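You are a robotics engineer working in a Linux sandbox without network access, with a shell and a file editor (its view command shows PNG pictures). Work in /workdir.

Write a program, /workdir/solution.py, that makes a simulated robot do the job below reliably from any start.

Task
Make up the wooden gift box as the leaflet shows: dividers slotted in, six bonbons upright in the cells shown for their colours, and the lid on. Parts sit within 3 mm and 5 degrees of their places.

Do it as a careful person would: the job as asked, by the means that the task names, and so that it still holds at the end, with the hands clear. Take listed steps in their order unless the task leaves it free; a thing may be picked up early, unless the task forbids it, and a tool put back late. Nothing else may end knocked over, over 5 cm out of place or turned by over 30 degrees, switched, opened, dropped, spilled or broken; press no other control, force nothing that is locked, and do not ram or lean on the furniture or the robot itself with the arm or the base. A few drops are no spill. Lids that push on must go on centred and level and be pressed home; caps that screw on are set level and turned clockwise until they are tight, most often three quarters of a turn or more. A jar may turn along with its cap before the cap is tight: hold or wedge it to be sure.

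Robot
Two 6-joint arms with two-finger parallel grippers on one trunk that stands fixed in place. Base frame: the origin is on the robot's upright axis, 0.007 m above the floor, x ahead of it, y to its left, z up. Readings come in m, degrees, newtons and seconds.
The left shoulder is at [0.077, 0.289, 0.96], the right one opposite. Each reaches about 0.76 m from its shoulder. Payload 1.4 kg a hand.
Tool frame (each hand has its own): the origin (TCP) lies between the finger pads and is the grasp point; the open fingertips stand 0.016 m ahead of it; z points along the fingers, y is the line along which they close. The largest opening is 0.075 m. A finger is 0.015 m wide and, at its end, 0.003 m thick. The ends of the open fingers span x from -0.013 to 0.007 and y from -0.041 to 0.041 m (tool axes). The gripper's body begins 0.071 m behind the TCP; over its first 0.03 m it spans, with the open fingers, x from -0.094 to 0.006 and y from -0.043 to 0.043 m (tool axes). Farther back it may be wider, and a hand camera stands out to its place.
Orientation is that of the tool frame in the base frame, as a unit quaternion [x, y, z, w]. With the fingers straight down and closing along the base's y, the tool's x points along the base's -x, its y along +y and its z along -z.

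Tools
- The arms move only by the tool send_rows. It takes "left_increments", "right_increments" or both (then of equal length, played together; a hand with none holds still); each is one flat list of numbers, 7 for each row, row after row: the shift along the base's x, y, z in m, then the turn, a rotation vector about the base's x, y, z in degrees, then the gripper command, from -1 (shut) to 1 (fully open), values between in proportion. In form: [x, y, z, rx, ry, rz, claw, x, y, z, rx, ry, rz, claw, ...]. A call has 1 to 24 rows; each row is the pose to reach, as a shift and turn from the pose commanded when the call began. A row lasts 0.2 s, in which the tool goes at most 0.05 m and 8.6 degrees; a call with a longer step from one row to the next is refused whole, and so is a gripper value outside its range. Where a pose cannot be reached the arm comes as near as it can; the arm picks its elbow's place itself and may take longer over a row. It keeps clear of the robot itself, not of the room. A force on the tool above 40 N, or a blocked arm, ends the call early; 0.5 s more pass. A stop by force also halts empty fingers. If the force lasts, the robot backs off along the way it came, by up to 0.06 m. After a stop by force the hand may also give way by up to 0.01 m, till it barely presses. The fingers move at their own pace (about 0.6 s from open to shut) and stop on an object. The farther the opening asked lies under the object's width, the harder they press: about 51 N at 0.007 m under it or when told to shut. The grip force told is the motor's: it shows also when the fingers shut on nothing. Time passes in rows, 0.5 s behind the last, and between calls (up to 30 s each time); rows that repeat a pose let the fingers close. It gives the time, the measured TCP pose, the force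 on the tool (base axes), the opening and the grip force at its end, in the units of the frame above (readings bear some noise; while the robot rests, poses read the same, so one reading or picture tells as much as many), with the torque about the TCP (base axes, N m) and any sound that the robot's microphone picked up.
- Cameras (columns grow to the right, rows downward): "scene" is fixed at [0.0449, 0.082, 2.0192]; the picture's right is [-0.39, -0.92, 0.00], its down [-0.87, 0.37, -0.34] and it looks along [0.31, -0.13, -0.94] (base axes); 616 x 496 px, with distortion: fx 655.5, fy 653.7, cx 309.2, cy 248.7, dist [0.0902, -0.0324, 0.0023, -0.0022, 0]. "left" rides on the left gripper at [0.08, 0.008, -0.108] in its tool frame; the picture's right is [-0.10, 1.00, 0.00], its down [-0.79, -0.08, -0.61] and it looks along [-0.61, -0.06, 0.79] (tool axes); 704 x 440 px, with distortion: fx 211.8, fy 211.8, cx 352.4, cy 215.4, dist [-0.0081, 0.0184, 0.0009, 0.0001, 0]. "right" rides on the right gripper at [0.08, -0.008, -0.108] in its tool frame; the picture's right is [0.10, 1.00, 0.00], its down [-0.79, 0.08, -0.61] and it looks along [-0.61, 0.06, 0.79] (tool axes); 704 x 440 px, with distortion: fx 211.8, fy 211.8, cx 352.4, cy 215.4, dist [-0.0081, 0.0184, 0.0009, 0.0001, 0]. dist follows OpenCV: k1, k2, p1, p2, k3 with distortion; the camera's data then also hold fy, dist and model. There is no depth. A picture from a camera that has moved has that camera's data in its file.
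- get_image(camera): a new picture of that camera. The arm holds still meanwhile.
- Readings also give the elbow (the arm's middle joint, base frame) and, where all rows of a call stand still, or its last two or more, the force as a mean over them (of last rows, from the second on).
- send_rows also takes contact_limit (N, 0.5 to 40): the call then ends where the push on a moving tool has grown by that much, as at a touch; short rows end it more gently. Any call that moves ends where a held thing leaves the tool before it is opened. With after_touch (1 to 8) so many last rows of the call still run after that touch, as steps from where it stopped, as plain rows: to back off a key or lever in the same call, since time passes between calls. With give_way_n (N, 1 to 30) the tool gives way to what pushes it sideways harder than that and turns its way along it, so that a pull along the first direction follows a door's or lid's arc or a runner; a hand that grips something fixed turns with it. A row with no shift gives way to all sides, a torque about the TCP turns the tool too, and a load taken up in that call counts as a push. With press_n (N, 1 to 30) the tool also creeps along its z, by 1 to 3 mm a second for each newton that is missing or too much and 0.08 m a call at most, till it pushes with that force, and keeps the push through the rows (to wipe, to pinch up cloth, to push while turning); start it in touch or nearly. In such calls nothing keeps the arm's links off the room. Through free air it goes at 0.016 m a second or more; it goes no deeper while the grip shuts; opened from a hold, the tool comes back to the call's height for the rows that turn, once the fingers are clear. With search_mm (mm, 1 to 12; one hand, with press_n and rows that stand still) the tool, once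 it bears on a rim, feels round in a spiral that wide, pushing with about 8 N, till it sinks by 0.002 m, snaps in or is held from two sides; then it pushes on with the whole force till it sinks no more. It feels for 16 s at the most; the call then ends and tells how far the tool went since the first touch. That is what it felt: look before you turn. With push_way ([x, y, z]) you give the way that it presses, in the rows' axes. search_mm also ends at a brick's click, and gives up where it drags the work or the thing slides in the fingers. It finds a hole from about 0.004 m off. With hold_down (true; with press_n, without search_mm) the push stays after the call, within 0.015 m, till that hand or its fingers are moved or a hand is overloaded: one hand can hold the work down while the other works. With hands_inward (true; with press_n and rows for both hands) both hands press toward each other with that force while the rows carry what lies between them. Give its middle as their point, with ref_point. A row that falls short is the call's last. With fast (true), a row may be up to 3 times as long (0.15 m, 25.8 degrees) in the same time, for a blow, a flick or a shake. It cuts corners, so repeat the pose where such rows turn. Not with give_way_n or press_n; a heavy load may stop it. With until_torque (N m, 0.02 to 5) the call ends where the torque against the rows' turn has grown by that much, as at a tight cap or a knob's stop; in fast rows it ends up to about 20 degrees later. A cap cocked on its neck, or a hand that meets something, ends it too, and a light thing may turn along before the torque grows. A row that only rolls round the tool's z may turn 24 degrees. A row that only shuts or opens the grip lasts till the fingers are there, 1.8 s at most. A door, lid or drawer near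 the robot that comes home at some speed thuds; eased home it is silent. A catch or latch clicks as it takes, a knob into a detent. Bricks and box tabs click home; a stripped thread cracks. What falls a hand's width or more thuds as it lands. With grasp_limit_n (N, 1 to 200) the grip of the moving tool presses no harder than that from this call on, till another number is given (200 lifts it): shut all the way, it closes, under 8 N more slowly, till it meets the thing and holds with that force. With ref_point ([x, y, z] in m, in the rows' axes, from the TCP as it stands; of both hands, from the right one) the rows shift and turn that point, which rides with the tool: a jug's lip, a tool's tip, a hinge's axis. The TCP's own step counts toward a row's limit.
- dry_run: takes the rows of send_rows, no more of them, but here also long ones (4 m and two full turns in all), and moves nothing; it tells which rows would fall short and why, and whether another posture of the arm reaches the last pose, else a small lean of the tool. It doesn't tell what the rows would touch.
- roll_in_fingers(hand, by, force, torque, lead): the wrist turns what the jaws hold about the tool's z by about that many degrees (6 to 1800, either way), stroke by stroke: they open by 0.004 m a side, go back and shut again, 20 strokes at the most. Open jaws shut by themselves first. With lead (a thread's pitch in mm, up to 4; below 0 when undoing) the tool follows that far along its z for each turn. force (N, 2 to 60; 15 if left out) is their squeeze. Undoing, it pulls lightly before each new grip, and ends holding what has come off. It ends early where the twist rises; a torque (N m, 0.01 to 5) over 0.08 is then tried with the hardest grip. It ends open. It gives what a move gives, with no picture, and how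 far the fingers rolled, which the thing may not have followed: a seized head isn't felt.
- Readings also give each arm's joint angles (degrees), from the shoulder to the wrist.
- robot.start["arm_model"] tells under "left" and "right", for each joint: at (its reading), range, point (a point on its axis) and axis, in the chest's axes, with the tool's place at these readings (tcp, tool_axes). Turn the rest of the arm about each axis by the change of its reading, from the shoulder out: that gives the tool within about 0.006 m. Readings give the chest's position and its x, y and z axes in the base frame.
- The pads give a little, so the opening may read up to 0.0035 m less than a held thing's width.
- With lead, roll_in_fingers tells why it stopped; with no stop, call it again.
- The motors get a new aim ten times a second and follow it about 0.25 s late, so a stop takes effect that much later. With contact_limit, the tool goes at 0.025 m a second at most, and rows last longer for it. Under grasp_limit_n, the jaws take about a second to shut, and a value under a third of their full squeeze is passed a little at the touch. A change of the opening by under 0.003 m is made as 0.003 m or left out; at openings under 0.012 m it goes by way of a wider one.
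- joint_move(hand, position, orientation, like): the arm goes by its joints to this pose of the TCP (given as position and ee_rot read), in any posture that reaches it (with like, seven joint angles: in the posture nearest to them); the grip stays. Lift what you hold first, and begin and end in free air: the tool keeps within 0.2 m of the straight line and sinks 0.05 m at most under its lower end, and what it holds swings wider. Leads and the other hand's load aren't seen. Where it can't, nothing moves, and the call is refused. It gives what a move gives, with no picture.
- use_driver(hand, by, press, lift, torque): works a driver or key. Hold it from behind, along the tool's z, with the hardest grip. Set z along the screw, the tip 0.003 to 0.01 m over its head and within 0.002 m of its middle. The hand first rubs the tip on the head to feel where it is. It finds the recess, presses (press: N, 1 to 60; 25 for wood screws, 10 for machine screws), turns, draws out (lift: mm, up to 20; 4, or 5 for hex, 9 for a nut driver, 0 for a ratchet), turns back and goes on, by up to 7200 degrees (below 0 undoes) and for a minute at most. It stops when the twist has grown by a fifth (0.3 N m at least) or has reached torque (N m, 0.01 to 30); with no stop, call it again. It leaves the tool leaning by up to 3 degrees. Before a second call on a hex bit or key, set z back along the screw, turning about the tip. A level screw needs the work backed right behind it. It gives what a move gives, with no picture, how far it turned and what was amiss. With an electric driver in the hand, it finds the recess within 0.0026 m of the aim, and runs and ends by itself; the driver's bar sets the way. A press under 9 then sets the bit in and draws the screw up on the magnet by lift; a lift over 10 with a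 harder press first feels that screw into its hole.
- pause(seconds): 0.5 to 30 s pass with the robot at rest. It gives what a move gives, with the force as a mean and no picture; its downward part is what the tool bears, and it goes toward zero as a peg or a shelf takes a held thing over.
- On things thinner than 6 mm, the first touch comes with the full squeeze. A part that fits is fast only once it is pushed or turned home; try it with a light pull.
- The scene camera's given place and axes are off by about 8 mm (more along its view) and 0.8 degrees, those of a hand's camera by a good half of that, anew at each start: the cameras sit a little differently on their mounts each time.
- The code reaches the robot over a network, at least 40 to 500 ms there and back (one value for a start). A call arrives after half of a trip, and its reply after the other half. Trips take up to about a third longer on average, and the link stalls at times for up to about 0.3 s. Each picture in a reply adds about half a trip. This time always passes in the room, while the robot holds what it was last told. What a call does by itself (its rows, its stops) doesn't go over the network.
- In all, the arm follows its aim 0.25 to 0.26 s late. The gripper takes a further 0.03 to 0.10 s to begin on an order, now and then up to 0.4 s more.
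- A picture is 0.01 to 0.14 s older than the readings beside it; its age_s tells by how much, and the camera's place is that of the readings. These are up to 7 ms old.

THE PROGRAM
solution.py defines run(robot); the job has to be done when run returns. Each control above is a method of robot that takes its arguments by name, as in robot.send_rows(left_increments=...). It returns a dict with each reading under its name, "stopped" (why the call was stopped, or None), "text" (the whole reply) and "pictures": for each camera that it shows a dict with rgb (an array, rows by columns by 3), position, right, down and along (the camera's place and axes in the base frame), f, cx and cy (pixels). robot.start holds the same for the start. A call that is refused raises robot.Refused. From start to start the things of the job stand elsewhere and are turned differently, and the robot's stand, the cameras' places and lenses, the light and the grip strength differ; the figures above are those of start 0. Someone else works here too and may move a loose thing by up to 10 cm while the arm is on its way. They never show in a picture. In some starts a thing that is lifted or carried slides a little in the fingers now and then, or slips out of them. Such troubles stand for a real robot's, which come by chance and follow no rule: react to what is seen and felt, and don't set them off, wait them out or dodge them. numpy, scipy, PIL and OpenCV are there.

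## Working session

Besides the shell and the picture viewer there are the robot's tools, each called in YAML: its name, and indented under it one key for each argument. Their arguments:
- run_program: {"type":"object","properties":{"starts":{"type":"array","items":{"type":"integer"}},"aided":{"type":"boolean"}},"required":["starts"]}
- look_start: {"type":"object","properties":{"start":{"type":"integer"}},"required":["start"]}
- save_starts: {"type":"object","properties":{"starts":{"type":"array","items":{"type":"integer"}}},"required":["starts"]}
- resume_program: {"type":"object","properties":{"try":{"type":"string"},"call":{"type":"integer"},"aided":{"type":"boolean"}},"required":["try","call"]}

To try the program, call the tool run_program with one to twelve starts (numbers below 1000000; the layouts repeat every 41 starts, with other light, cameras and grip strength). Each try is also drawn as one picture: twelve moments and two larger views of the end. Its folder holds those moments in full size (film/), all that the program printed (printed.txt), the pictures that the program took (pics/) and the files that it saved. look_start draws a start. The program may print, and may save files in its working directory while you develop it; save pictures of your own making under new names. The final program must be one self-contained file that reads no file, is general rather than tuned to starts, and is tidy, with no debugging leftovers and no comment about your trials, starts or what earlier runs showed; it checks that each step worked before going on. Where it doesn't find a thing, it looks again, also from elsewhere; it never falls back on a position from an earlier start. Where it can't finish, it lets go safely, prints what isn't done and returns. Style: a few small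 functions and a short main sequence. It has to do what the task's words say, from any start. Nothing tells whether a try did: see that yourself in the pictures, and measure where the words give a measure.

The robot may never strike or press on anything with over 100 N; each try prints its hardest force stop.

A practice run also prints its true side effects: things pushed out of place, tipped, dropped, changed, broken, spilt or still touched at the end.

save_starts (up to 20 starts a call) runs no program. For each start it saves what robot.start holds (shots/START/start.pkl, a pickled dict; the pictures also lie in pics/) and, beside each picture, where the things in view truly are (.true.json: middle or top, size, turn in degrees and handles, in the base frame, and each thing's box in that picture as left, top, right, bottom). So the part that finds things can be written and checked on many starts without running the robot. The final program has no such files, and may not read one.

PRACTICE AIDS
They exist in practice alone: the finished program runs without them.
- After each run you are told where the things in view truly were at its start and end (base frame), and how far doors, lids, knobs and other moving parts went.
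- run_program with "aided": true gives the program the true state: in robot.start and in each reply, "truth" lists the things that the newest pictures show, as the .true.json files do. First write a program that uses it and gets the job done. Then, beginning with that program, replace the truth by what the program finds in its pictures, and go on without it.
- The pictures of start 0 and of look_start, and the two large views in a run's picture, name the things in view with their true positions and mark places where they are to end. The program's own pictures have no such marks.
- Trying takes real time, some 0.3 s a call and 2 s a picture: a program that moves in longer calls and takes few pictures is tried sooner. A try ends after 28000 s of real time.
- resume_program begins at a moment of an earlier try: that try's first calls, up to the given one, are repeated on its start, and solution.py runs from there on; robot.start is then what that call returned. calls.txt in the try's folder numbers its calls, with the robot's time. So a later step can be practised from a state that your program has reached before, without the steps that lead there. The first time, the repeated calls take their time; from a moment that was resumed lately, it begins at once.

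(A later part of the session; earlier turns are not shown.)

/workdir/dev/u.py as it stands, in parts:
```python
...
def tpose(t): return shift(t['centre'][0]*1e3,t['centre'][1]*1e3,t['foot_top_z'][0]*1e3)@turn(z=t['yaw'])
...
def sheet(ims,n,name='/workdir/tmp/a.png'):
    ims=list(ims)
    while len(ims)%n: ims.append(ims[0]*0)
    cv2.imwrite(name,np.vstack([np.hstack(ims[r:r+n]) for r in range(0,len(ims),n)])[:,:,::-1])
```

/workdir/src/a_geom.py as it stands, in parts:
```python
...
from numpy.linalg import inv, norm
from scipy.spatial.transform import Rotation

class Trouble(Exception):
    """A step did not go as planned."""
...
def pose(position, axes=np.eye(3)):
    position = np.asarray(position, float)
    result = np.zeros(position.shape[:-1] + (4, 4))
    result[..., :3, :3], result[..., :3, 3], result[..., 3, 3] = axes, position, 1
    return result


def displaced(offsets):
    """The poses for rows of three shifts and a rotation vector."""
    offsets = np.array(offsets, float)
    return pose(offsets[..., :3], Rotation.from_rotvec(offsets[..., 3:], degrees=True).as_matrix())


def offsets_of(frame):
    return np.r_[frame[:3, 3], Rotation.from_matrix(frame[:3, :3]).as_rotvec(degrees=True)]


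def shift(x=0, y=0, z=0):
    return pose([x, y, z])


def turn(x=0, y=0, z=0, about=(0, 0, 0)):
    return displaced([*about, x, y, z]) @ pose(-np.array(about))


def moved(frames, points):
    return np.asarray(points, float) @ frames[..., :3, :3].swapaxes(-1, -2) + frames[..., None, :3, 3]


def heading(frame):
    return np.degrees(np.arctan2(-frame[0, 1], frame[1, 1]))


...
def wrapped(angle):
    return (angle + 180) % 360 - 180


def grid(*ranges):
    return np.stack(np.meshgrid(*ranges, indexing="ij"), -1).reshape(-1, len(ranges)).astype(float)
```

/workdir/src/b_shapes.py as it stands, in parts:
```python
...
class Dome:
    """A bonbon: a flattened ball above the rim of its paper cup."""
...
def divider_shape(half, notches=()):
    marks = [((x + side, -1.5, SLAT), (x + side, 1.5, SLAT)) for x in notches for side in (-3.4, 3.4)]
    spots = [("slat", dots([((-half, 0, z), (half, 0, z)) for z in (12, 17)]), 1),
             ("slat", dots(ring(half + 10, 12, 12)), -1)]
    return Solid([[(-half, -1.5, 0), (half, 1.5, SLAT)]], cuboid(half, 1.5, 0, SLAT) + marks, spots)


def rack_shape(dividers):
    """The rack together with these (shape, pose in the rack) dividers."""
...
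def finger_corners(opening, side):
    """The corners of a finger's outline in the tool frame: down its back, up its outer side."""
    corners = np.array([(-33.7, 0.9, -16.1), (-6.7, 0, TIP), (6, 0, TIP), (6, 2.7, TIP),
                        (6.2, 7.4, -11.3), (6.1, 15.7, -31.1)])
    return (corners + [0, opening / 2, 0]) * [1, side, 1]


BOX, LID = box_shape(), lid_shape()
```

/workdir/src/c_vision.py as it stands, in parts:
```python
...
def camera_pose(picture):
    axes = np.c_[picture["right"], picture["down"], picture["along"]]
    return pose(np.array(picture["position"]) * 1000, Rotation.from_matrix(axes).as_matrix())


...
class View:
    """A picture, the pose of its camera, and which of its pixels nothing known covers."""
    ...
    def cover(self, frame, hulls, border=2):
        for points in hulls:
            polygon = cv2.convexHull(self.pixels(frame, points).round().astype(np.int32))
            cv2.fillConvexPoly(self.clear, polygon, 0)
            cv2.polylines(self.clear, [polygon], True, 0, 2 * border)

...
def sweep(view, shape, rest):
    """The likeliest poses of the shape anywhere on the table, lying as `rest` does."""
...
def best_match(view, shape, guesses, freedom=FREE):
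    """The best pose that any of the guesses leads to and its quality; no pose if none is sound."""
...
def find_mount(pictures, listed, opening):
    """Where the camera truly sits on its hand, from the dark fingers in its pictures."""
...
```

```bash
cd /workdir && python3 - <<'E'
import json,pickle,numpy as np
for i in range(41):
    TT={t['name']:t for c in('left','right','scene') for t in json.load(open(f'shots/{i}/pics/000_{c}.true.json'))['things']}
    d=pickle.load(open(f'shots/{i}/start.pkl','rb'))
    f=lambda n:'%4d %4d %4d'%(TT[n]['centre'][0]*1e3,TT[n]['centre'][1]*1e3,TT[n]['yaw']) if n in TT else '      -       '
    print('%2d'%i,'box',f('wooden gift box'),'| lid',f('gift box lid'),'| rack',f('slat rack'),'| dish',f('bonbon dish'),'| leaf',f('gift box leaflet'),d['chest position'][2],np.round(d['left_position'],2),np.round(d['right_position'],2))
print(TT['bonbon dish'])
print({k:(j['range']) for k,j in enumerate(d['arm_model']['left']['joints'])} if 'joints' in d['arm_model']['left'] else d['arm_model']['left'])
E
ls runs/007_start30/pics | tail -5
```

```text
 0 box  464  -67  153 | lid  656   77  -96 | rack  378  102 -114 | dish  477 -242 -100 | leaf       -        0.9599 [0.32 0.09 0.96] [ 0.34 -0.28  0.96]
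 1 box  577  -31   49 | lid  607  164   -2 | rack  394   93  -95 | dish  486 -284  -88 | leaf       -        0.9601 [0.29 0.42 0.97] [ 0.23 -0.5   0.97]
 2 box  427   76  116 | lid  575  183  -82 | rack  428  256  -54 | dish       -        | leaf       -        0.9598 [0.25 0.48 0.96] [ 0.27 -0.44  0.99]
 3 box  642    3  -56 | lid  686  236  -90 | rack  456  169 -101 | dish  510 -209 -110 | leaf       -        0.9599 [0.27 0.45 1.  ] [ 0.25 -0.47  0.99]
 4 box  562  -27  174 | lid  610  178 -120 | rack  455  224  -84 | dish  434 -158  -94 | leaf       -        0.96 [0.27 0.45 0.96] [ 0.35 -0.18  0.96]
 5 box  311   53  -44 | lid  493  142  110 | rack  326  239 -108 | dish  400 -182  -83 | leaf       -        0.9601 [0.3  0.14 0.97] [ 0.31 -0.13  0.97]
 6 box  384  113  172 | lid  500  367   80 | rack  271  330 -101 | dish  402  -57  -86 | leaf  739  198  -98 0.96 [0.32 0.23 0.96] [ 0.3  -0.41  1.  ]
 7 box  538   70 -147 | lid  575  323   81 | rack  367  206  -62 | dish  411 -111  -97 | leaf       -        0.9599 [0.3  0.14 0.97] [ 0.32 -0.09  0.97]
 8 box  486   84  103 | lid  562  304  -93 | rack  424  279  -81 | dish       -        | leaf       -        0.9599 [0.3  0.14 1.02] [ 0.28 -0.44  0.97]
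 9 box  482   89 -174 | lid  493  281   91 | rack  334  235  -96 | dish  466 -141  -95 | leaf       -        0.9599 [0.3  0.16 1.  ] [ 0.27 -0.45  1.  ]
10 box  455   96 -180 | lid  605  228  -97 | rack  476  267  -88 | dish  464 -148  -98 | leaf  764   79  -99 0.9599 [0.35 0.19 0.97] [ 0.27 -0.45  0.96]
11 box  669  -22    8 | lid  493  -68 -102 | rack  528  115 -118 | dish  493 -256  -84 | leaf       -        0.96 [0.29 0.42 0.96] [ 0.3  -0.25  1.01]
12 box  452   20  -96 | lid  555  221   91 | rack  306  184 -104 | dish  431 -173 -110 | leaf       -        0.9599 [0.26 0.09 1.  ] [ 0.26 -0.46  1.01]
13 box  578 -117 -161 | lid  638   58 -100 | rack  500  131  -91 | dish  477 -292  -89 | leaf       -        0.9599 [0.3  0.41 0.97] [ 0.29 -0.27  1.03]
14 box  461   19  -89 | lid  525  312   70 | rack  335  222 -124 | dish  373 -174  -99 | leaf       -        0.96 [0.31 0.13 0.97] [ 0.26 -0.46  1.03]
15 box  451   44   47 | lid  508  297  -78 | rack  314  199  -58 | dish  407 -170  -82 | leaf       -        0.96 [0.3  0.15 0.98] [ 0.26 -0.46  0.96]
16 box  322  149 -138 | lid  485  334 -104 | rack  239  310  -74 | dish  401  -25  -82 | leaf  704  177  -86 0.9598 [0.31 0.25 1.02] [ 0.3  -0.39  0.95]
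17 box  434   17   86 | lid  600  214  174 | rack  391  168 -107 | dish       -        | leaf       -        0.9599 [0.27 0.44 1.  ] [ 0.25 -0.48  1.01]
18 box  614    2  139 | lid  564  214   71 | rack  400  127 -112 | dish  527 -183  -88 | leaf       -        0.9601 [0.3  0.13 0.97] [ 0.25 -0.48  0.97]
19 box  491   78  168 | lid  603  300 -128 | rack  443  307  -74 | dish       -        | leaf       -        0.96 [0.24 0.49 0.97] [ 0.28 -0.43  0.99]
20 box  475    4  104 | lid  512  187 -100 | rack  370  195  -93 | dish  379 -180  -82 | leaf       -        0.9599 [0.26 0.07 1.01] [ 0.31 -0.12  1.  ]
21 box  372   94   37 | lid  500  276  -90 | rack  319  287  -87 | dish  322  -84  -90 | leaf  696   56  -83 0.96 [0.34 0.2  0.97] [ 0.32 -0.09  0.97]
22 box  462  -53   89 | lid  647  104 -109 | rack  428  124  -90 | dish  493 -222  -94 | leaf       -        0.9601 [0.29 0.43 1.  ] [ 0.37 -0.19  0.96]
23 box  307   37   96 | lid  495   96  -97 | rack  312  236  -86 | dish  452 -143  -83 | leaf       -        0.9601 [0.3  0.14 0.97] [ 0.26 -0.47  0.97]
24 box  501   10   69 | lid  649  111   83 | rack  460  190 -105 | dish  502 -191  -86 | leaf       -        0.9601 [0.31 0.12 0.99] [ 0.25 -0.48  0.99]
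25 box  558    9   -7 | lid  567  193  -91 | rack  327  138 -109 | dish  502 -176  -96 | leaf       -        0.9599 [0.26 0.08 1.  ] [ 0.25 -0.47  0.97]
26 box  377   28  -89 | lid  511  150  -66 | rack  324  224  -66 | dish  484 -135  -83 | leaf       -        0.9601 [0.31 0.12 0.97] [ 0.3  -0.14  1.01]
27 box  415  -99   -2 | lid  599  -91   62 | rack  388  106 -115 | dish  423 -303  -96 | leaf       -        0.96 [0.27 0.01 0.97] [ 0.19 -0.52  0.97]
28 box  432   64  104 | lid  590   78   88 | rack  546  297  -62 | dish  529 -142  -75 | leaf       -        0.9601 [0.26 0.46 1.01] [ 0.3  -0.14  1.01]
29 box  460  113  129 | lid  639  259  -93 | rack  499  305  -74 | dish       -        | leaf       -        0.9602 [0.24 0.48 1.03] [ 0.28 -0.44  0.97]
30 box  393   25   18 | lid  460  282 -121 | rack  285  252  -96 | dish  361 -162  -89 | leaf  681   57  -90 0.9598 [0.31 0.12 0.97] [ 0.31 -0.12  0.97]
31 box  460  110 -169 | lid  492  391   97 | rack  326  251 -117 | dish  421  -56  -90 | leaf  721  174  -93 0.9599 [0.32 0.23 0.97] [ 0.32 -0.09  0.97]
32 box  581  -23 -127 | lid  535  197  -98 | rack  418   45  -78 | dish  405 -221  -87 | leaf       -        0.9602 [0.32 0.09 0.96] [ 0.37 -0.26  0.96]
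33 box  339  147 -178 | lid  470  304  -96 | rack  267  297 -117 | dish  374  -82  -85 | leaf  678  138  -94 0.9602 [0.32 0.23 0.97] [ 0.29 -0.41  0.97]
34 box  471  181  121 | lid  495  461  -67 | rack  357  385  -54 | dish       -        | leaf       -        0.96 [0.26 0.3  1.01] [ 0.31 -0.38  0.97]
35 box  348  -23 -166 | lid  539   81 -154 | rack  471  238  -74 | dish  533 -172  -85 | leaf       -        0.96 [0.32 0.09 0.96] [ 0.25 -0.48  1.02]
36 box  414   19  -95 | lid  597   19  -99 | rack  514  252  -61 | dish  582 -156  -84 | leaf       -        0.96 [0.32 0.11 0.97] [ 0.25 -0.47  0.97]
37 box  409  -71  -41 | lid  610  -77   67 | rack  530  114  -90 | dish  444 -275  -95 | leaf       -        0.9599 [0.3  0.4  0.97] [ 0.21 -0.51  0.97]
38 box  509   53 -160 | lid  528  221 -102 | rack  350  157  -89 | dish  411 -191  -84 | leaf       -        0.96 [0.31 0.13 0.96] [ 0.35 -0.18  0.96]
39 box  498   79  -25 | lid  614  287 -100 | rack  453  289 -124 | dish  450 -141  -97 | leaf       -        0.9599 [0.25 0.48 0.97] [ 0.27 -0.44  0.97]
40 box  533   38  178 | lid  605  238  -57 | rack  429  168  -86 | dish  505 -233  -88 | leaf       -        0.9599 [0.31 0.13 0.98] [ 0.34 -0.21  0.96]
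{'name': 'bonbon dish', 'centre': [0.505, -0.233, 0.734], 'size': [0.125, 0.245, 0.008], 'yaw': -88.0, 'tilt': 0, 'foot_top_z': [0.73, 0.738], 'box': [248, 342, 427, 455]}
{'at': [30.64, 14.88, 0.0, 86.95, 77.72, 89.68, 30.34], 'range': [[-148.0, 173.0], [-88.0, 118.0], [0.0, 0.0], [2.0, 175.0], [-88.0, 88.0], [2.0, 178.0], [-118.0, 118.0]], 'point': [[0.06, 0.3, -0.0409], [0.0772, 0.2898, 0.0], [0.0772, 0.2898, 0.0], [0.1355, 0.2552, 0.2551], [0.3524, 0.1267, 0.2636], [0.3869, 0.1064, 0.1899], [0.3531, 0.1262, 0.1543]], 'axis': [[0.0, 0.0, -1.0], [0.5096, 0.8604, 0.0], [0.0, 0.0, 0.0], [0.5096, 0.8604, 0.0], [0.5096, 0.8604, 0.0], [0.8604, -0.5096, 0.0076], [-0.0037, 0.0087, 1.0]], 'slides': [False, False, False, False, False, False, False], 'tcp': [0.3096, 0.1253, 0.0231], 'tool_axes': [[-1.0, 0.0053, -0.0038], [0.0053, 0.9999, -0.0087], [0.0037, -0.0087, -1.0]]}
223_left.png
228_right.json
228_right.png
231_right.json
231_right.png
```

View /workdir/start0/pics/000_left.png

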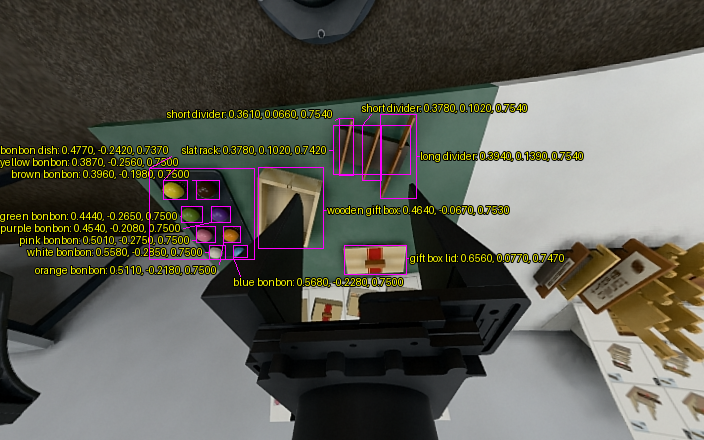

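```bash
cd /workdir && cat > dev/t15.py <<'E'
from u import *
ims=[]
for r in('006_start20','007_start30'):
    L=pickle.load(open(f'runs/{r}/log.pkl','rb'))
    for t,o in L:
        if t=='other':
            ims.append(list(o['pictures'].values())[0]['rgb'])
L=pickle.load(open(f'runs/006_start20/log.pkl','rb'))
ims+=[L[i][1]['pictures']['left']['rgb'] for i in (35,36,37,38)]
sheet(ims,2)
E
python3 dev/t15.py
```

```text
(no output)
```

View /workdir/tmp/a.png

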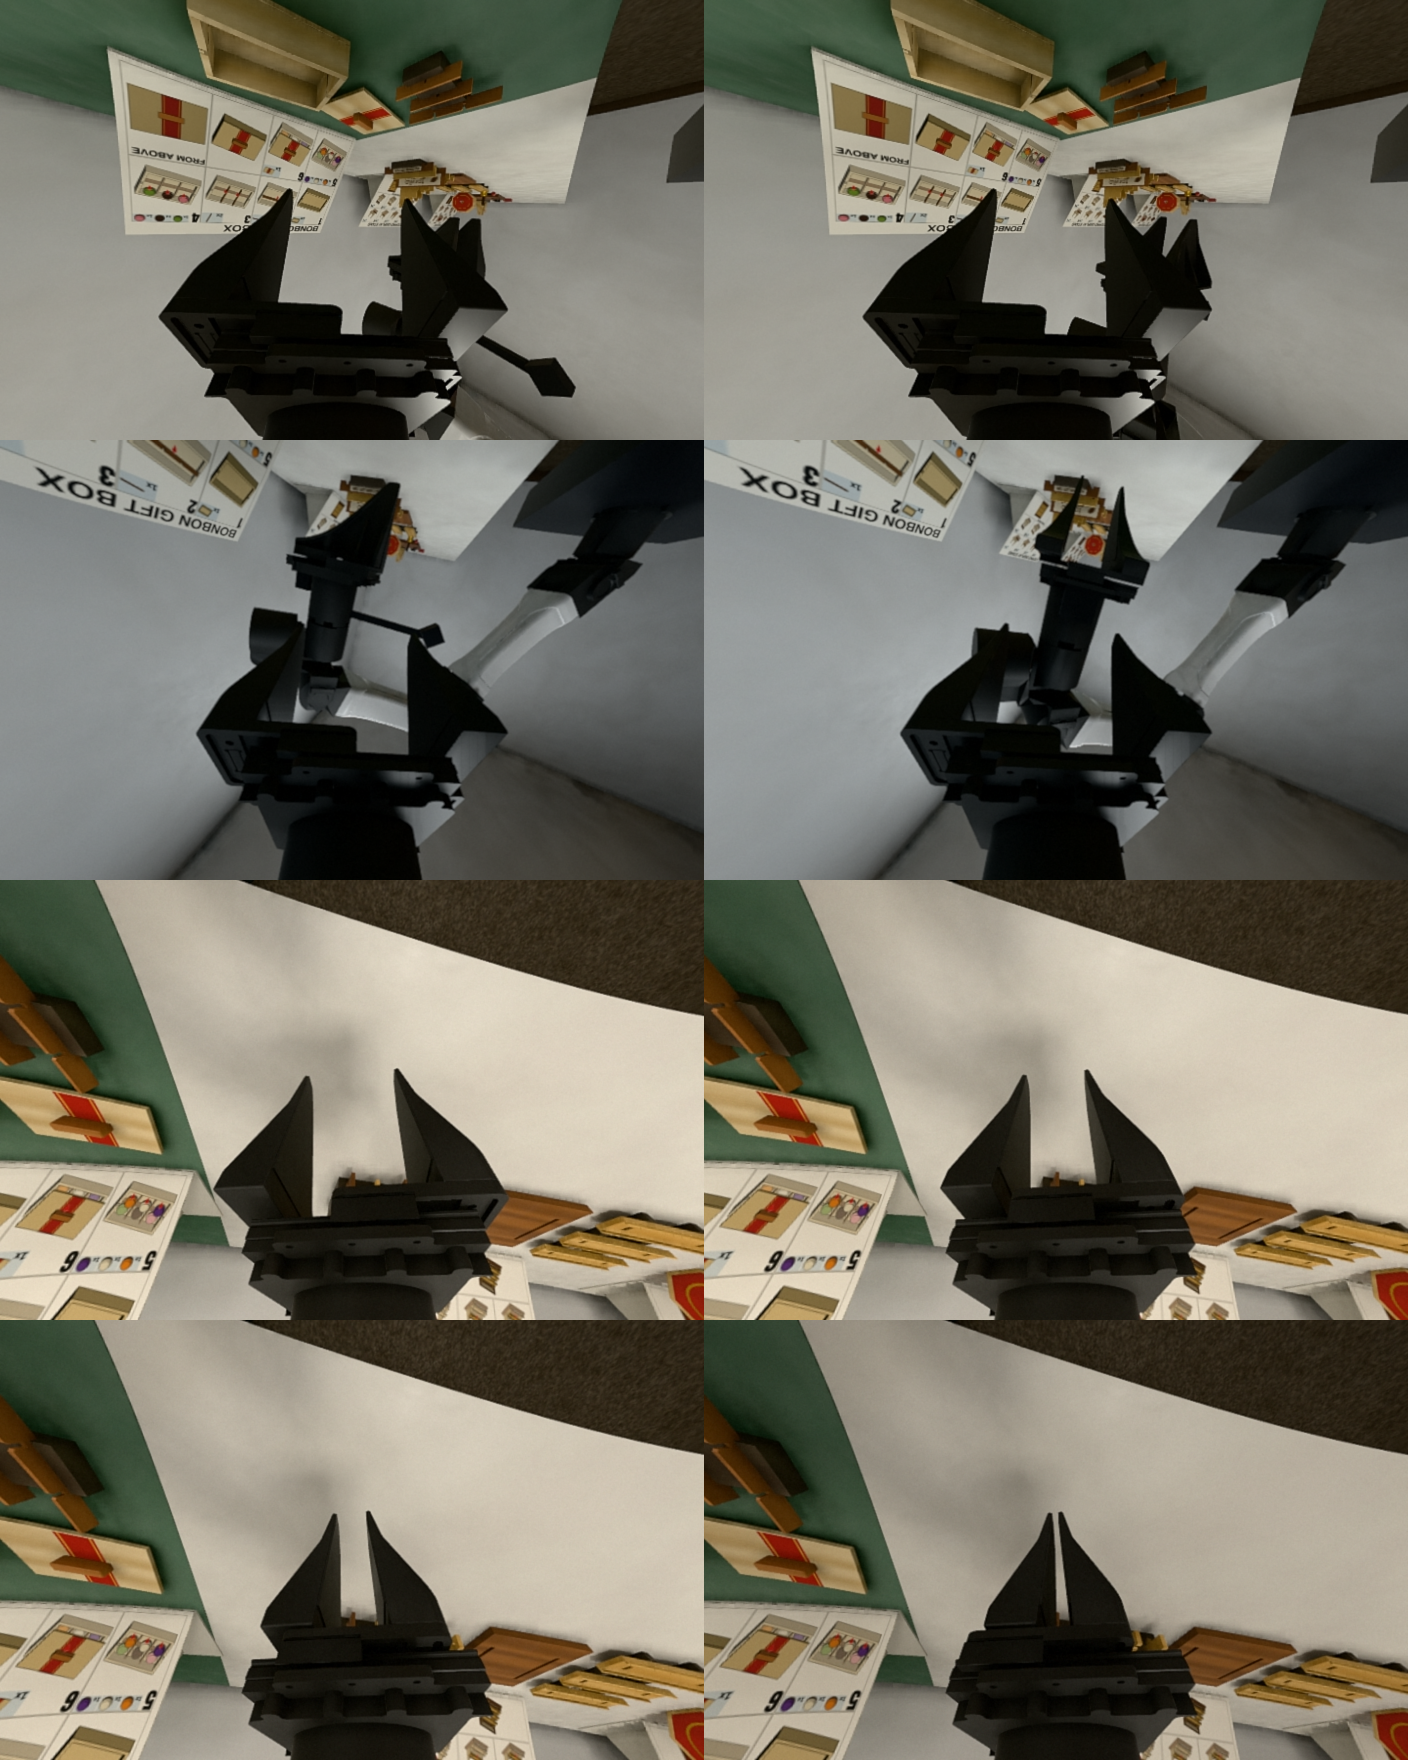

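```bash
cd /workdir && cat > dev/t16.py <<'E'
from u import *
from scipy.optimize import least_squares
RACK=rack_shape([(divider_shape(LONG,(-22.2,22.2)),RACK_SLOTS[0])]+[(divider_shape(SHORT),s) for s in RACK_SLOTS[1:]])
SH={'wooden gift box':BOX,'gift box lid':LID,'slat rack':RACK,**{c+' bonbon':Dome(c) for c in 'green orange pink purple white'.split()}}
rd=lambda d,s:pose(np.array(d[s+'_position'])*1e3,Rotation.from_quat(d[s+'_ee_rot']).as_matrix())
E=[]
for i in range(0,41):
    d=pickle.load(open(f'shots/{i}/start.pkl','rb'))
    TT={t['name']:t for c in('left','right','scene') for t in json.load(open(f'shots/{i}/pics/000_{c}.true.json'))['things']}
    for c in('left','right'):
        R=rd(d,c)
        try: M=find_mount([d['pictures'][c]],inv(R)@camera_pose(d['pictures'][c]),75.1)
        except Trouble: continue
        v=View(d['pictures'][c],R@M);P=[];Q=[]
        for n,s in SH.items():
            if n not in TT: continue
            T,q=best_match(v,s,sweep(v,s,shift(z=740)),(20,20,20,.1,.1,.1) if 'bonbon' in n else FREE)
            if T is not None and q>.8 and norm((T-tpose(TT[n]))[:3,3])<80: P.append(T[:3,3]+[0,0,14]);Q.append(tpose(TT[n])[:3,3]+[0,0,14])
        if len(P)<6: continue
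        P=moved(inv(R),P);Q=moved(inv(R),Q);e=M[:3,3]
        def f(x):
            D=moved(displaced(x),P)-Q;u=(P-e)/norm(P-e,axis=1,keepdims=True)
            return (D-.85*u*(D*u).sum(1,keepdims=True)).ravel()
        r=least_squares(f,np.zeros(6),loss='soft_l1')
        print(i,c,len(P),r.x,'%.2f'%r.fun.std(),d[c+'_joint angles']);E.append(r.x)
E=np.array(E);print(E.mean(0),E.std(0));np.set_printoptions(precision=2)
A=np.c_[E[:,3:],np.ones(len(E))];B=np.linalg.lstsq(A,E[:,:3],rcond=None)[0];print(B*57.3,(E[:,:3]-A@B).std(0))
E
python3 dev/t16.py
```

```text
0 left 8 [ 1.1 -4.9 -1.3  0.6 -2.9  4.5] 0.80 [34.1, 21.2, 0.0, 84.1, 74.7, 89.7, 33.8]
0 right 6 [-1.2 -0.9 -0.1 -2.3  0.3  7.3] 0.57 [3.4, 12.5, 0.0, 95.4, 71.9, 89.7, 3.2]
2 left 6 [-0.3 -7.  -0.4  1.5  2.6  1.2] 0.75 [-37.0, 4.1, 0.0, 103.9, 71.9, 90.4, -36.8]
4 left 6 [-0.2  3.2 -6.1  1.6 -2.7 -2.2] 0.49 [-31.2, 5.0, 0.0, 102.8, 71.9, 90.5, -30.9]
4 right 7 [ 1.4  1.7  0.1 -1.6  0.1  2.2] 0.33 [19.7, 18.6, 0.0, 86.5, 74.7, 89.7, 19.4]
6 right 6 [-2.4  1.2  8.6 -0.7  0.1  0.7] 0.42 [-20.3, 6.0, 0.0, 94.7, 79.3, 90.5, -20.0]
7 left 6 [ 4.5 -4.8 -0.7  1.6  0.5 -1.3] 0.68 [29.4, 12.9, 0.0, 93.2, 73.7, 89.9, 29.1]
10 left 7 [ 1.1 -1.7  1.3 -1.6 -2.6  0.5] 0.82 [18.4, 16.6, 0.0, 88.8, 74.4, 90.0, 18.2]
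14 left 7 [ 1.2 -3.  -0.3  0.6 -2.  -0.7] 0.27 [30.0, 14.1, 0.0, 90.4, 75.5, 89.7, 29.9]
14 right 7 [ 3.9 -9.3 -1.3  2.1 -3.6  0.5] 0.34 [-32.5, 4.8, 0.0, 89.2, 85.7, 90.4, -32.0]
15 left 6 [-6.8  5.9  5.1 -0.9  2.1 -0.7] 0.89 [28.0, 10.4, 0.0, 92.6, 76.7, 90.2, 27.7]
17 left 7 [-0.3  1.8  4.9 -2.6 -2.1 -1.4] 0.91 [-29.4, 4.6, 0.0, 95.9, 79.4, 90.3, -29.1]
20 left 7 [ 2.7 -0.5  1.1 -0.6  0.6 -0.2] 0.39 [42.6, 14.6, 0.0, 81.0, 84.1, 89.8, 42.3]
20 right 7 [-0.3 -0.   0.6  2.1 -0.7  1.8] 0.38 [31.1, 16.1, 0.0, 81.4, 82.3, 89.7, 30.8]
21 left 6 [-1.  -4.3 -1.8  0.6 -4.4  0.3] 0.46 [16.8, 14.3, 0.0, 89.9, 76.2, 90.3, 16.6]
21 right 7 [ 7.9 10.8  3.8 -3.3 -5.2  5.2] 0.27 [34.4, 21.6, 0.0, 80.2, 78.4, 90.2, 33.9]
22 right 7 [-2.1  4.9 -1.8 -0.3 -1.9 -2.5] 0.39 [16.5, 21.4, 0.0, 84.1, 74.3, 89.8, 16.3]
23 left 6 [-0.4  3.7  1.4 -2.9  0.8  0. ] 0.42 [28.6, 11.5, 0.0, 94.6, 73.8, 89.6, 28.3]
23 right 6 [ 2.2  9.3 -1.1 -2.7  1.1 -0.6] 0.35 [-34.4, 4.5, 0.0, 102.9, 72.7, 90.5, -34.2]
26 left 6 [ 0.5 -1.1 -0.3 -0.1 -1.4 -0.2] 0.24 [31.2, 16.0, 0.0, 88.9, 75.0, 89.7, 30.9]
26 right 7 [-2.2  0.  -0.6 -1.6  0.9  5.4] 0.73 [29.2, 13.0, 0.0, 83.1, 83.8, 89.7, 28.9]
28 left 6 [ 4.6 -8.7 -3.5  0.1  2.   1.2] 0.80 [-33.5, 4.2, 0.0, 92.6, 82.9, 90.5, -33.2]
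28 right 6 [-2.5 -3.8 -2.8 -0.1  1.5 -3.9] 0.42 [29.3, 13.1, 0.0, 82.7, 84.0, 89.6, 29.0]
30 right 7 [ 2.9  3.7 -0.7 -0.  -2.9 -5.4] 0.30 [31.0, 15.6, 0.0, 88.3, 76.0, 89.8, 30.7]
31 left 6 [-1.9  4.   1.8 -3.2  1.1 -0.1] 0.56 [12.8, 8.7, 0.0, 97.9, 73.1, 90.3, 12.6]
32 right 7 [-2.3 -2.5  1.2  1.3  1.6  2.1] 0.43 [6.7, 19.3, 0.0, 86.1, 74.3, 90.2, 6.5]
34 left 6 [ 2.1 -1.1 -2.5 -2.3  2.1 -0.2] 0.84 [1.4, -5.1, 0.0, 101.7, 83.3, 90.4, 1.0]
35 left 6 [  4.  -17.5  -0.2   2.7  -5.8   1.5] 0.80 [34.2, 21.4, 0.0, 82.8, 76.1, 89.9, 33.9]
38 left 6 [ 1.1 -1.7  0.7  0.2 -1.9  1.1] 0.55 [30.3, 14.4, 0.0, 92.5, 73.0, 89.7, 30.0]
38 right 7 [-3.8 -7.4  0.5  3.2  2.7 -1.3] 0.31 [19.7, 18.5, 0.0, 87.0, 74.1, 89.7, 19.5]
39 left 6 [ 5.6  4.3 -4.9 -0.6 -0.5  2.7] 0.36 [-37.6, 3.9, 0.0, 101.8, 74.0, 90.4, -37.4]
39 right 6 [-1.8  5.4 -0.6 -1.   2.6  1.6] 0.24 [-28.8, 4.5, 0.0, 101.6, 73.9, 90.6, -28.5]
40 left 6 [-4.4 12.2  3.8 -3.4  3.1 -1.7] 0.72 [30.6, 14.9, 0.0, 87.0, 77.7, 89.7, 30.3]
[ 0.4 -0.2  0.1 -0.4 -0.4  0.5] [3.1 6.  2.8 1.8 2.4 2.6]
[[  -1.81 -142.26  -30.73]
 [ -36.17    6.56    1.07]
 [  10.29  -25.75    0.78]
 [   0.07  -56.27   -5.75]] [2.61 3.97 2.66]
```

```bash
cd /workdir && python3 - <<'E'
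s=open('src/a_geom.py').read()
s=s.replace("from scipy.spatial.transform","from scipy.optimize import least_squares\nfrom scipy.spatial.transform")
s=s.replace('''def grid(*ranges):''','''def dot(a, b):
    return (a * b).sum(-1, keepdims=True)


def unit(vectors):
    return vectors / (norm(vectors, axis=-1, keepdims=True) + 1e-9)


def grid(*ranges):''')
open('src/a_geom.py','w').write(s)
open('src/d_arm.py','w').write('''# -------------------------------------------------------------------------------------- arms

UP = np.array([0.0, 0, 1])
DOWN = turn(y=180)


def hand_pose(x, y, z, yaw=0, tilt=0):
    """The tool pose whose fingertips reach down to this point, turned and leaning back."""
    height = z + 6 * abs(np.sin(np.radians(tilt)))
    return shift(x, y, height) @ turn(z=yaw) @ turn(y=-tilt) @ DOWN @ shift(z=-TIP)


def posture(side, tools):
    """A point on each of the arm's six joint axes, and those axes, at these tool poses."""
    x, z = tools[..., :3, 0], tools[..., :3, 2]
    wrist = tools[..., :3, 3] - 43.8 * x - 166.2 * z
    foot = np.broadcast_to([60.0, 300 * side, 960], wrist.shape)
    out = unit((wrist - foot) * [1, 1, 0])
    across = np.cross(UP, out)
    down = unit(z - dot(z, across) * across)
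    shoulder, cuff = foot + 20 * out, wrist - 74 * down
    way = unit(cuff - shoulder)
    span = dot(cuff - shoulder, way)
    ahead = np.minimum((span ** 2 + 264 ** 2 - 252.2 ** 2) / (2 * span), 264)
    elbow = shoulder + ahead * way + np.sqrt(264 ** 2 - ahead ** 2) * np.cross(way, across)
    return ([foot, shoulder, elbow, cuff, wrist, wrist],
            [np.cross(out, across), across, across, across, np.cross(down, across), z])


def slack(side, tools):
    """How far these tool poses lie inside the arm's limits, in mm or degrees."""
    (_, shoulder, elbow, cuff, _, _), (_, across, _, _, _, z) = posture(side, tools)
    down = unit(z - dot(z, across) * across)
    bend = np.arccos(np.clip(dot(unit(cuff - elbow), down), -1, 1))
    roll = np.arctan2(dot(tools[..., :3, 0], across), dot(tools[..., :3, 1], across))
    camera = moved(tools, [(80, 0, -108)])[..., 0]
    return np.concatenate([510 - norm(cuff - shoulder, axis=-1, keepdims=True), camera - 180,
                           99 - np.degrees(bend), 112 - abs(np.degrees(roll))], -1).min(-1)


def skewing(side, tools, errors):
    """The motion of the tool that these errors of the joints' angles make."""
    motion = np.eye(4)
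    for point, axis, error in zip(*posture(side, tools), errors):
        motion = motion @ displaced(np.concatenate([point, axis * error], -1)) @ pose(-point)
    return motion


''')
E
cat > dev/t17.py <<'E'
from u import *
RACK=rack_shape([(divider_shape(LONG,(-22.2,22.2)),RACK_SLOTS[0])]+[(divider_shape(SHORT),s) for s in RACK_SLOTS[1:]])
SH={'wooden gift box':BOX,'gift box lid':LID,'slat rack':RACK}
rd=lambda d,s:pose(np.array(d[s+'_position'])*1e3,Rotation.from_quat(d[s+'_ee_rot']).as_matrix())
for run,st in(('006_start20',20),('007_start30',30)):
    L=[o for t,o in pickle.load(open(f'runs/{run}/log.pkl','rb')) if 'left' in o.get('pictures',{}) and t not in('fing','step')]
    d=pickle.load(open(f'shots/{st}/start.pkl','rb'));M0=inv(rd(d,'left'))@camera_pose(d['pictures']['left'])
    M=find_mount([o['pictures']['left'] for o in L[::4]],M0,75.1)
    TT={t['name']:t for o in L for t in o['truth']};S=[]
    for o in [d]+L:
        p=o['pictures']['left'];R=camera_pose(p)@inv(M0);v=View(p,R@M);v.clear[295:]=0
        for n,s in SH.items():
            T,q=best_match(v,s,[tpose(TT[n])])
            if T is not None and q>.8: S.append((n,R,inv(R)@T))
    R=np.array([s[1] for s in S]);X=np.array([s[2] for s in S]);N=np.array([s[0] for s in S])
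    def res(e):
        W=skewing(1,R,e)@R@X;P=W[:,:3,3].copy()
        for n in SH: P[N==n,:2]-=P[N==n,:2].mean(0)
        P[:,2]-=P[:,2].mean()
        return np.c_[P,np.degrees(W[:,:2,2])],W
    r=least_squares(lambda e:np.r_[(res(e)[0]/[2,2,2,.7,.7]).ravel(),e/[1,1.5,1.5,3,3,3]],np.zeros(6),loss='soft_l1')
    print(run,len(S),r.x,'before',res(r.x*0)[0].std(0),res(r.x*0)[0].mean(0),'after',res(r.x)[0].std(0))
    W=res(r.x)[1];print(np.array([(w-tpose(TT[n]))[:3,3] for w,n in zip(W,N)]).mean(0),np.array([wrapped(2*(heading(w)-TT[n]['yaw']))/2 for w,n in zip(W,N)]))
E
python3 dev/t17.py
```

```text
006_start20 35 [ 0.   0.7 -0.   0.1 -1.3  0.3] before [2.9 2.2 3.6 0.5 0.6] [-0.  -0.  -0.  -0.7 -0.8] after [1.5 1.5 1.2 0.3 0.4]
[-4.1 -5.5 -3.7] [-0.6 -0.5 -0.1  0.   0.  -0.8 -0.8 -0.8 -0.1 -0.5 -0.6 -0.2 -0.4 -0.4 -0.7 -0.7 -0.8 -0.8 -0.8 -0.9 -0.2 -0.4 -0.5  0.1 -0.6 -0.2  0.  -0.4 -0.5  0.1 -0.8 -0.1 -0.9 -0.3 -0.6]
007_start30 18 [-0.  -0.2  0.1  0.1 -0.9 -2.3] before [2.7 3.  2.  0.6 0.5] [-0.   0.   0.  -0.4 -1.1] after [1.1 0.7 0.4 0.2 0.2]
[-1.7 -4.9 -1.3] [-0.4 -1.  -0.7 -0.7 -0.6 -0.2 -0.9 -0.8 -0.4 -0.5 -0.6 -0.6 -0.6 -0.5 -0.2 -0.4 -0.6 -0.4]
```

```bash
cd /workdir && cat >> src/d_arm.py <<'E'
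def eased(count):
    return (1 - np.cos(np.linspace(0, np.pi, int(np.ceil(count * np.pi / 2)) + 2)[1:])) / 2


def straight(start, end, step):
    """Poses from start to end, setting off and arriving gently, at most `step` apart."""
    change = offsets_of(inv(start) @ end)
    shares = eased(max(norm(change[:3]) / step, norm(change[3:]) / min(step / 3, 7)))
    return list(start @ displaced(shares[:, None] * change))


def swing(side, start, end):
    """Poses from start to end that turn the hand the way round that its wrist allows."""
    def values(tool):
        across = posture(side, tool)[1][1]
        facing = np.degrees(np.arctan2(-across[0], across[1]))
        yaw, *rest = Rotation.from_matrix((tool @ DOWN)[:3, :3]).as_euler("ZYX", degrees=True)
        return np.r_[tool[:3, 3], facing + wrapped(yaw - facing), rest]

    change = values(end) - values(start)
    rows = values(start) + eased(max(norm(change[:3]) / 40, abs(change[3:]).sum() / 7))[:, None] * change
    return list(pose(rows[:, :3], Rotation.from_euler("ZYX", rows[:, 3:], degrees=True).as_matrix()) @ DOWN)


class Hand:
    """One arm with its gripper and camera."""

    def __init__(self, robot, name, side):
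        self.robot, self.name, self.side = robot, name, side
        self.errors, self.claw, self.held = np.zeros(6), 1.0, None
        self.note(robot.start)
        self.mount = inv(self.reading) @ camera_pose(robot.start["pictures"][name])

    def note(self, reply):
        axes = Rotation.from_quat(reply[self.name + "_ee_rot"]).as_matrix()
        self.reading = pose(np.array(reply[self.name + "_position"]) * 1000, axes)
        self.opening = reply[self.name + "_gripper_width"] * 1000

    @property
    def tool(self):
        return skewing(self.side, self.reading, self.errors) @ self.reading

    def follow(self, path, **limits):
        """Take the tool through these poses. Rows count from the reading, which makes up for sag."""
        aims = path = np.array(path)
        for _ in range(4):
            aims = inv(skewing(self.side, aims, self.errors)) @ path
        origin = self.reading
        for some in np.array_split(aims, (len(aims) + 23) // 24):
            turns = Rotation.from_matrix(some[:, :3, :3] @ origin[:3, :3].T).as_rotvec(degrees=True)
            rows = np.c_[some[:, :3, 3] - origin[:3, 3], turns, [self.claw] * len(some)]
            reply = self.robot.send_rows(**{self.name + "_increments": rows.ravel().tolist()}, **limits)
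            self.note(reply)
            if reply["stopped"]:
                raise Trouble(f"the {self.name} hand was stopped ({reply['stopped']})")
            origin = some[-1]

    def glide(self, *targets, step=8, **limits):
        stops = [self.tool, *targets]
        self.follow([p for a, b in zip(stops, targets) for p in straight(a, b, step)] + stops[-1:], **limits)

    def settle(self, target):
        """Glide to the target, and nudge the arm on till its readings agree."""
        for _ in range(4):
            self.glide(target)
            if norm(offsets_of(inv(target) @ self.tool)) < 0.6:
                break

    def travel(self, target, height):
        """Go to the target, with the tool no lower than this height on the way across."""
        start, end = (shift(z=max(0, height - p[2, 3])) @ p for p in (self.tool, target))
        self.follow(straight(self.tool, start, 15) + swing(self.side, start, end)
                    + straight(end, target, 15) + [target])

    def grip(self, opening, force=200):
        self.claw = min(opening / 37.5 - 1, 1)
        self.follow([self.tool] * 4, grasp_limit_n=force)

    def view(self, picture):
        view = View(picture, self.tool @ self.mount)
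        view.cover(self.tool, gripper_hulls(self.opening))
        return view

    def look(self):
        return self.view(self.robot.get_image(camera=self.name)["pictures"][self.name])


E
python3 - <<'E'
s=open('/workdir/src/b_shapes.py').read()
s=s.replace('''BOX, LID = box''','''def gripper_hulls(opening):
    """What the gripper hides from its camera, as convex pieces in the tool frame."""
    hulls = [grid([-94, 6], [-52, 52], [-71, -88]), grid([-60, 6], [-60, 60], [-59, -71])]
    for side in (-1, 1):
        corners = finger_corners(max(opening, 0), side)
        root = np.array([(-68, 0, -60), (6, 0, -60), (6, 26, -48), (6, 27, -66)]) + [0, opening / 2, 0]
        hulls += [corners[:5], np.vstack([corners[[0, 2, 4, 5]], root * [1, side, 1]])]
    return hulls


BOX, LID = box''')
open('/workdir/src/b_shapes.py','w').write(s)
E
cat > dev/t15.py <<'E'
from u import *
L=pickle.load(open('runs/006_start20/log.pkl','rb'))
d=pickle.load(open('shots/20/start.pkl','rb'))
rd=lambda d,s:pose(np.array(d[s+'_position'])*1e3,Rotation.from_quat(d[s+'_ee_rot']).as_matrix())
ims=[]
for c,i,o,idx in (('left',34,75,[34]),('left',36,38,[34]),('left',38,4,[34]),('right',0,75,[0,1])):
    M=find_mount([L[k][1]['pictures'][c] for k in idx],inv(rd(d,c))@camera_pose(d['pictures'][c]),75.1)
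    v=View(L[i][1]['pictures'][c],M);v.cover(np.eye(4),gripper_hulls(o))
    im=v.picture['rgb'].copy();im[...,0][v.clear==0]|=64;ims.append(im)
sheet(ims,2)
E
python3 dev/t15.py
```

```text
(no output)
```

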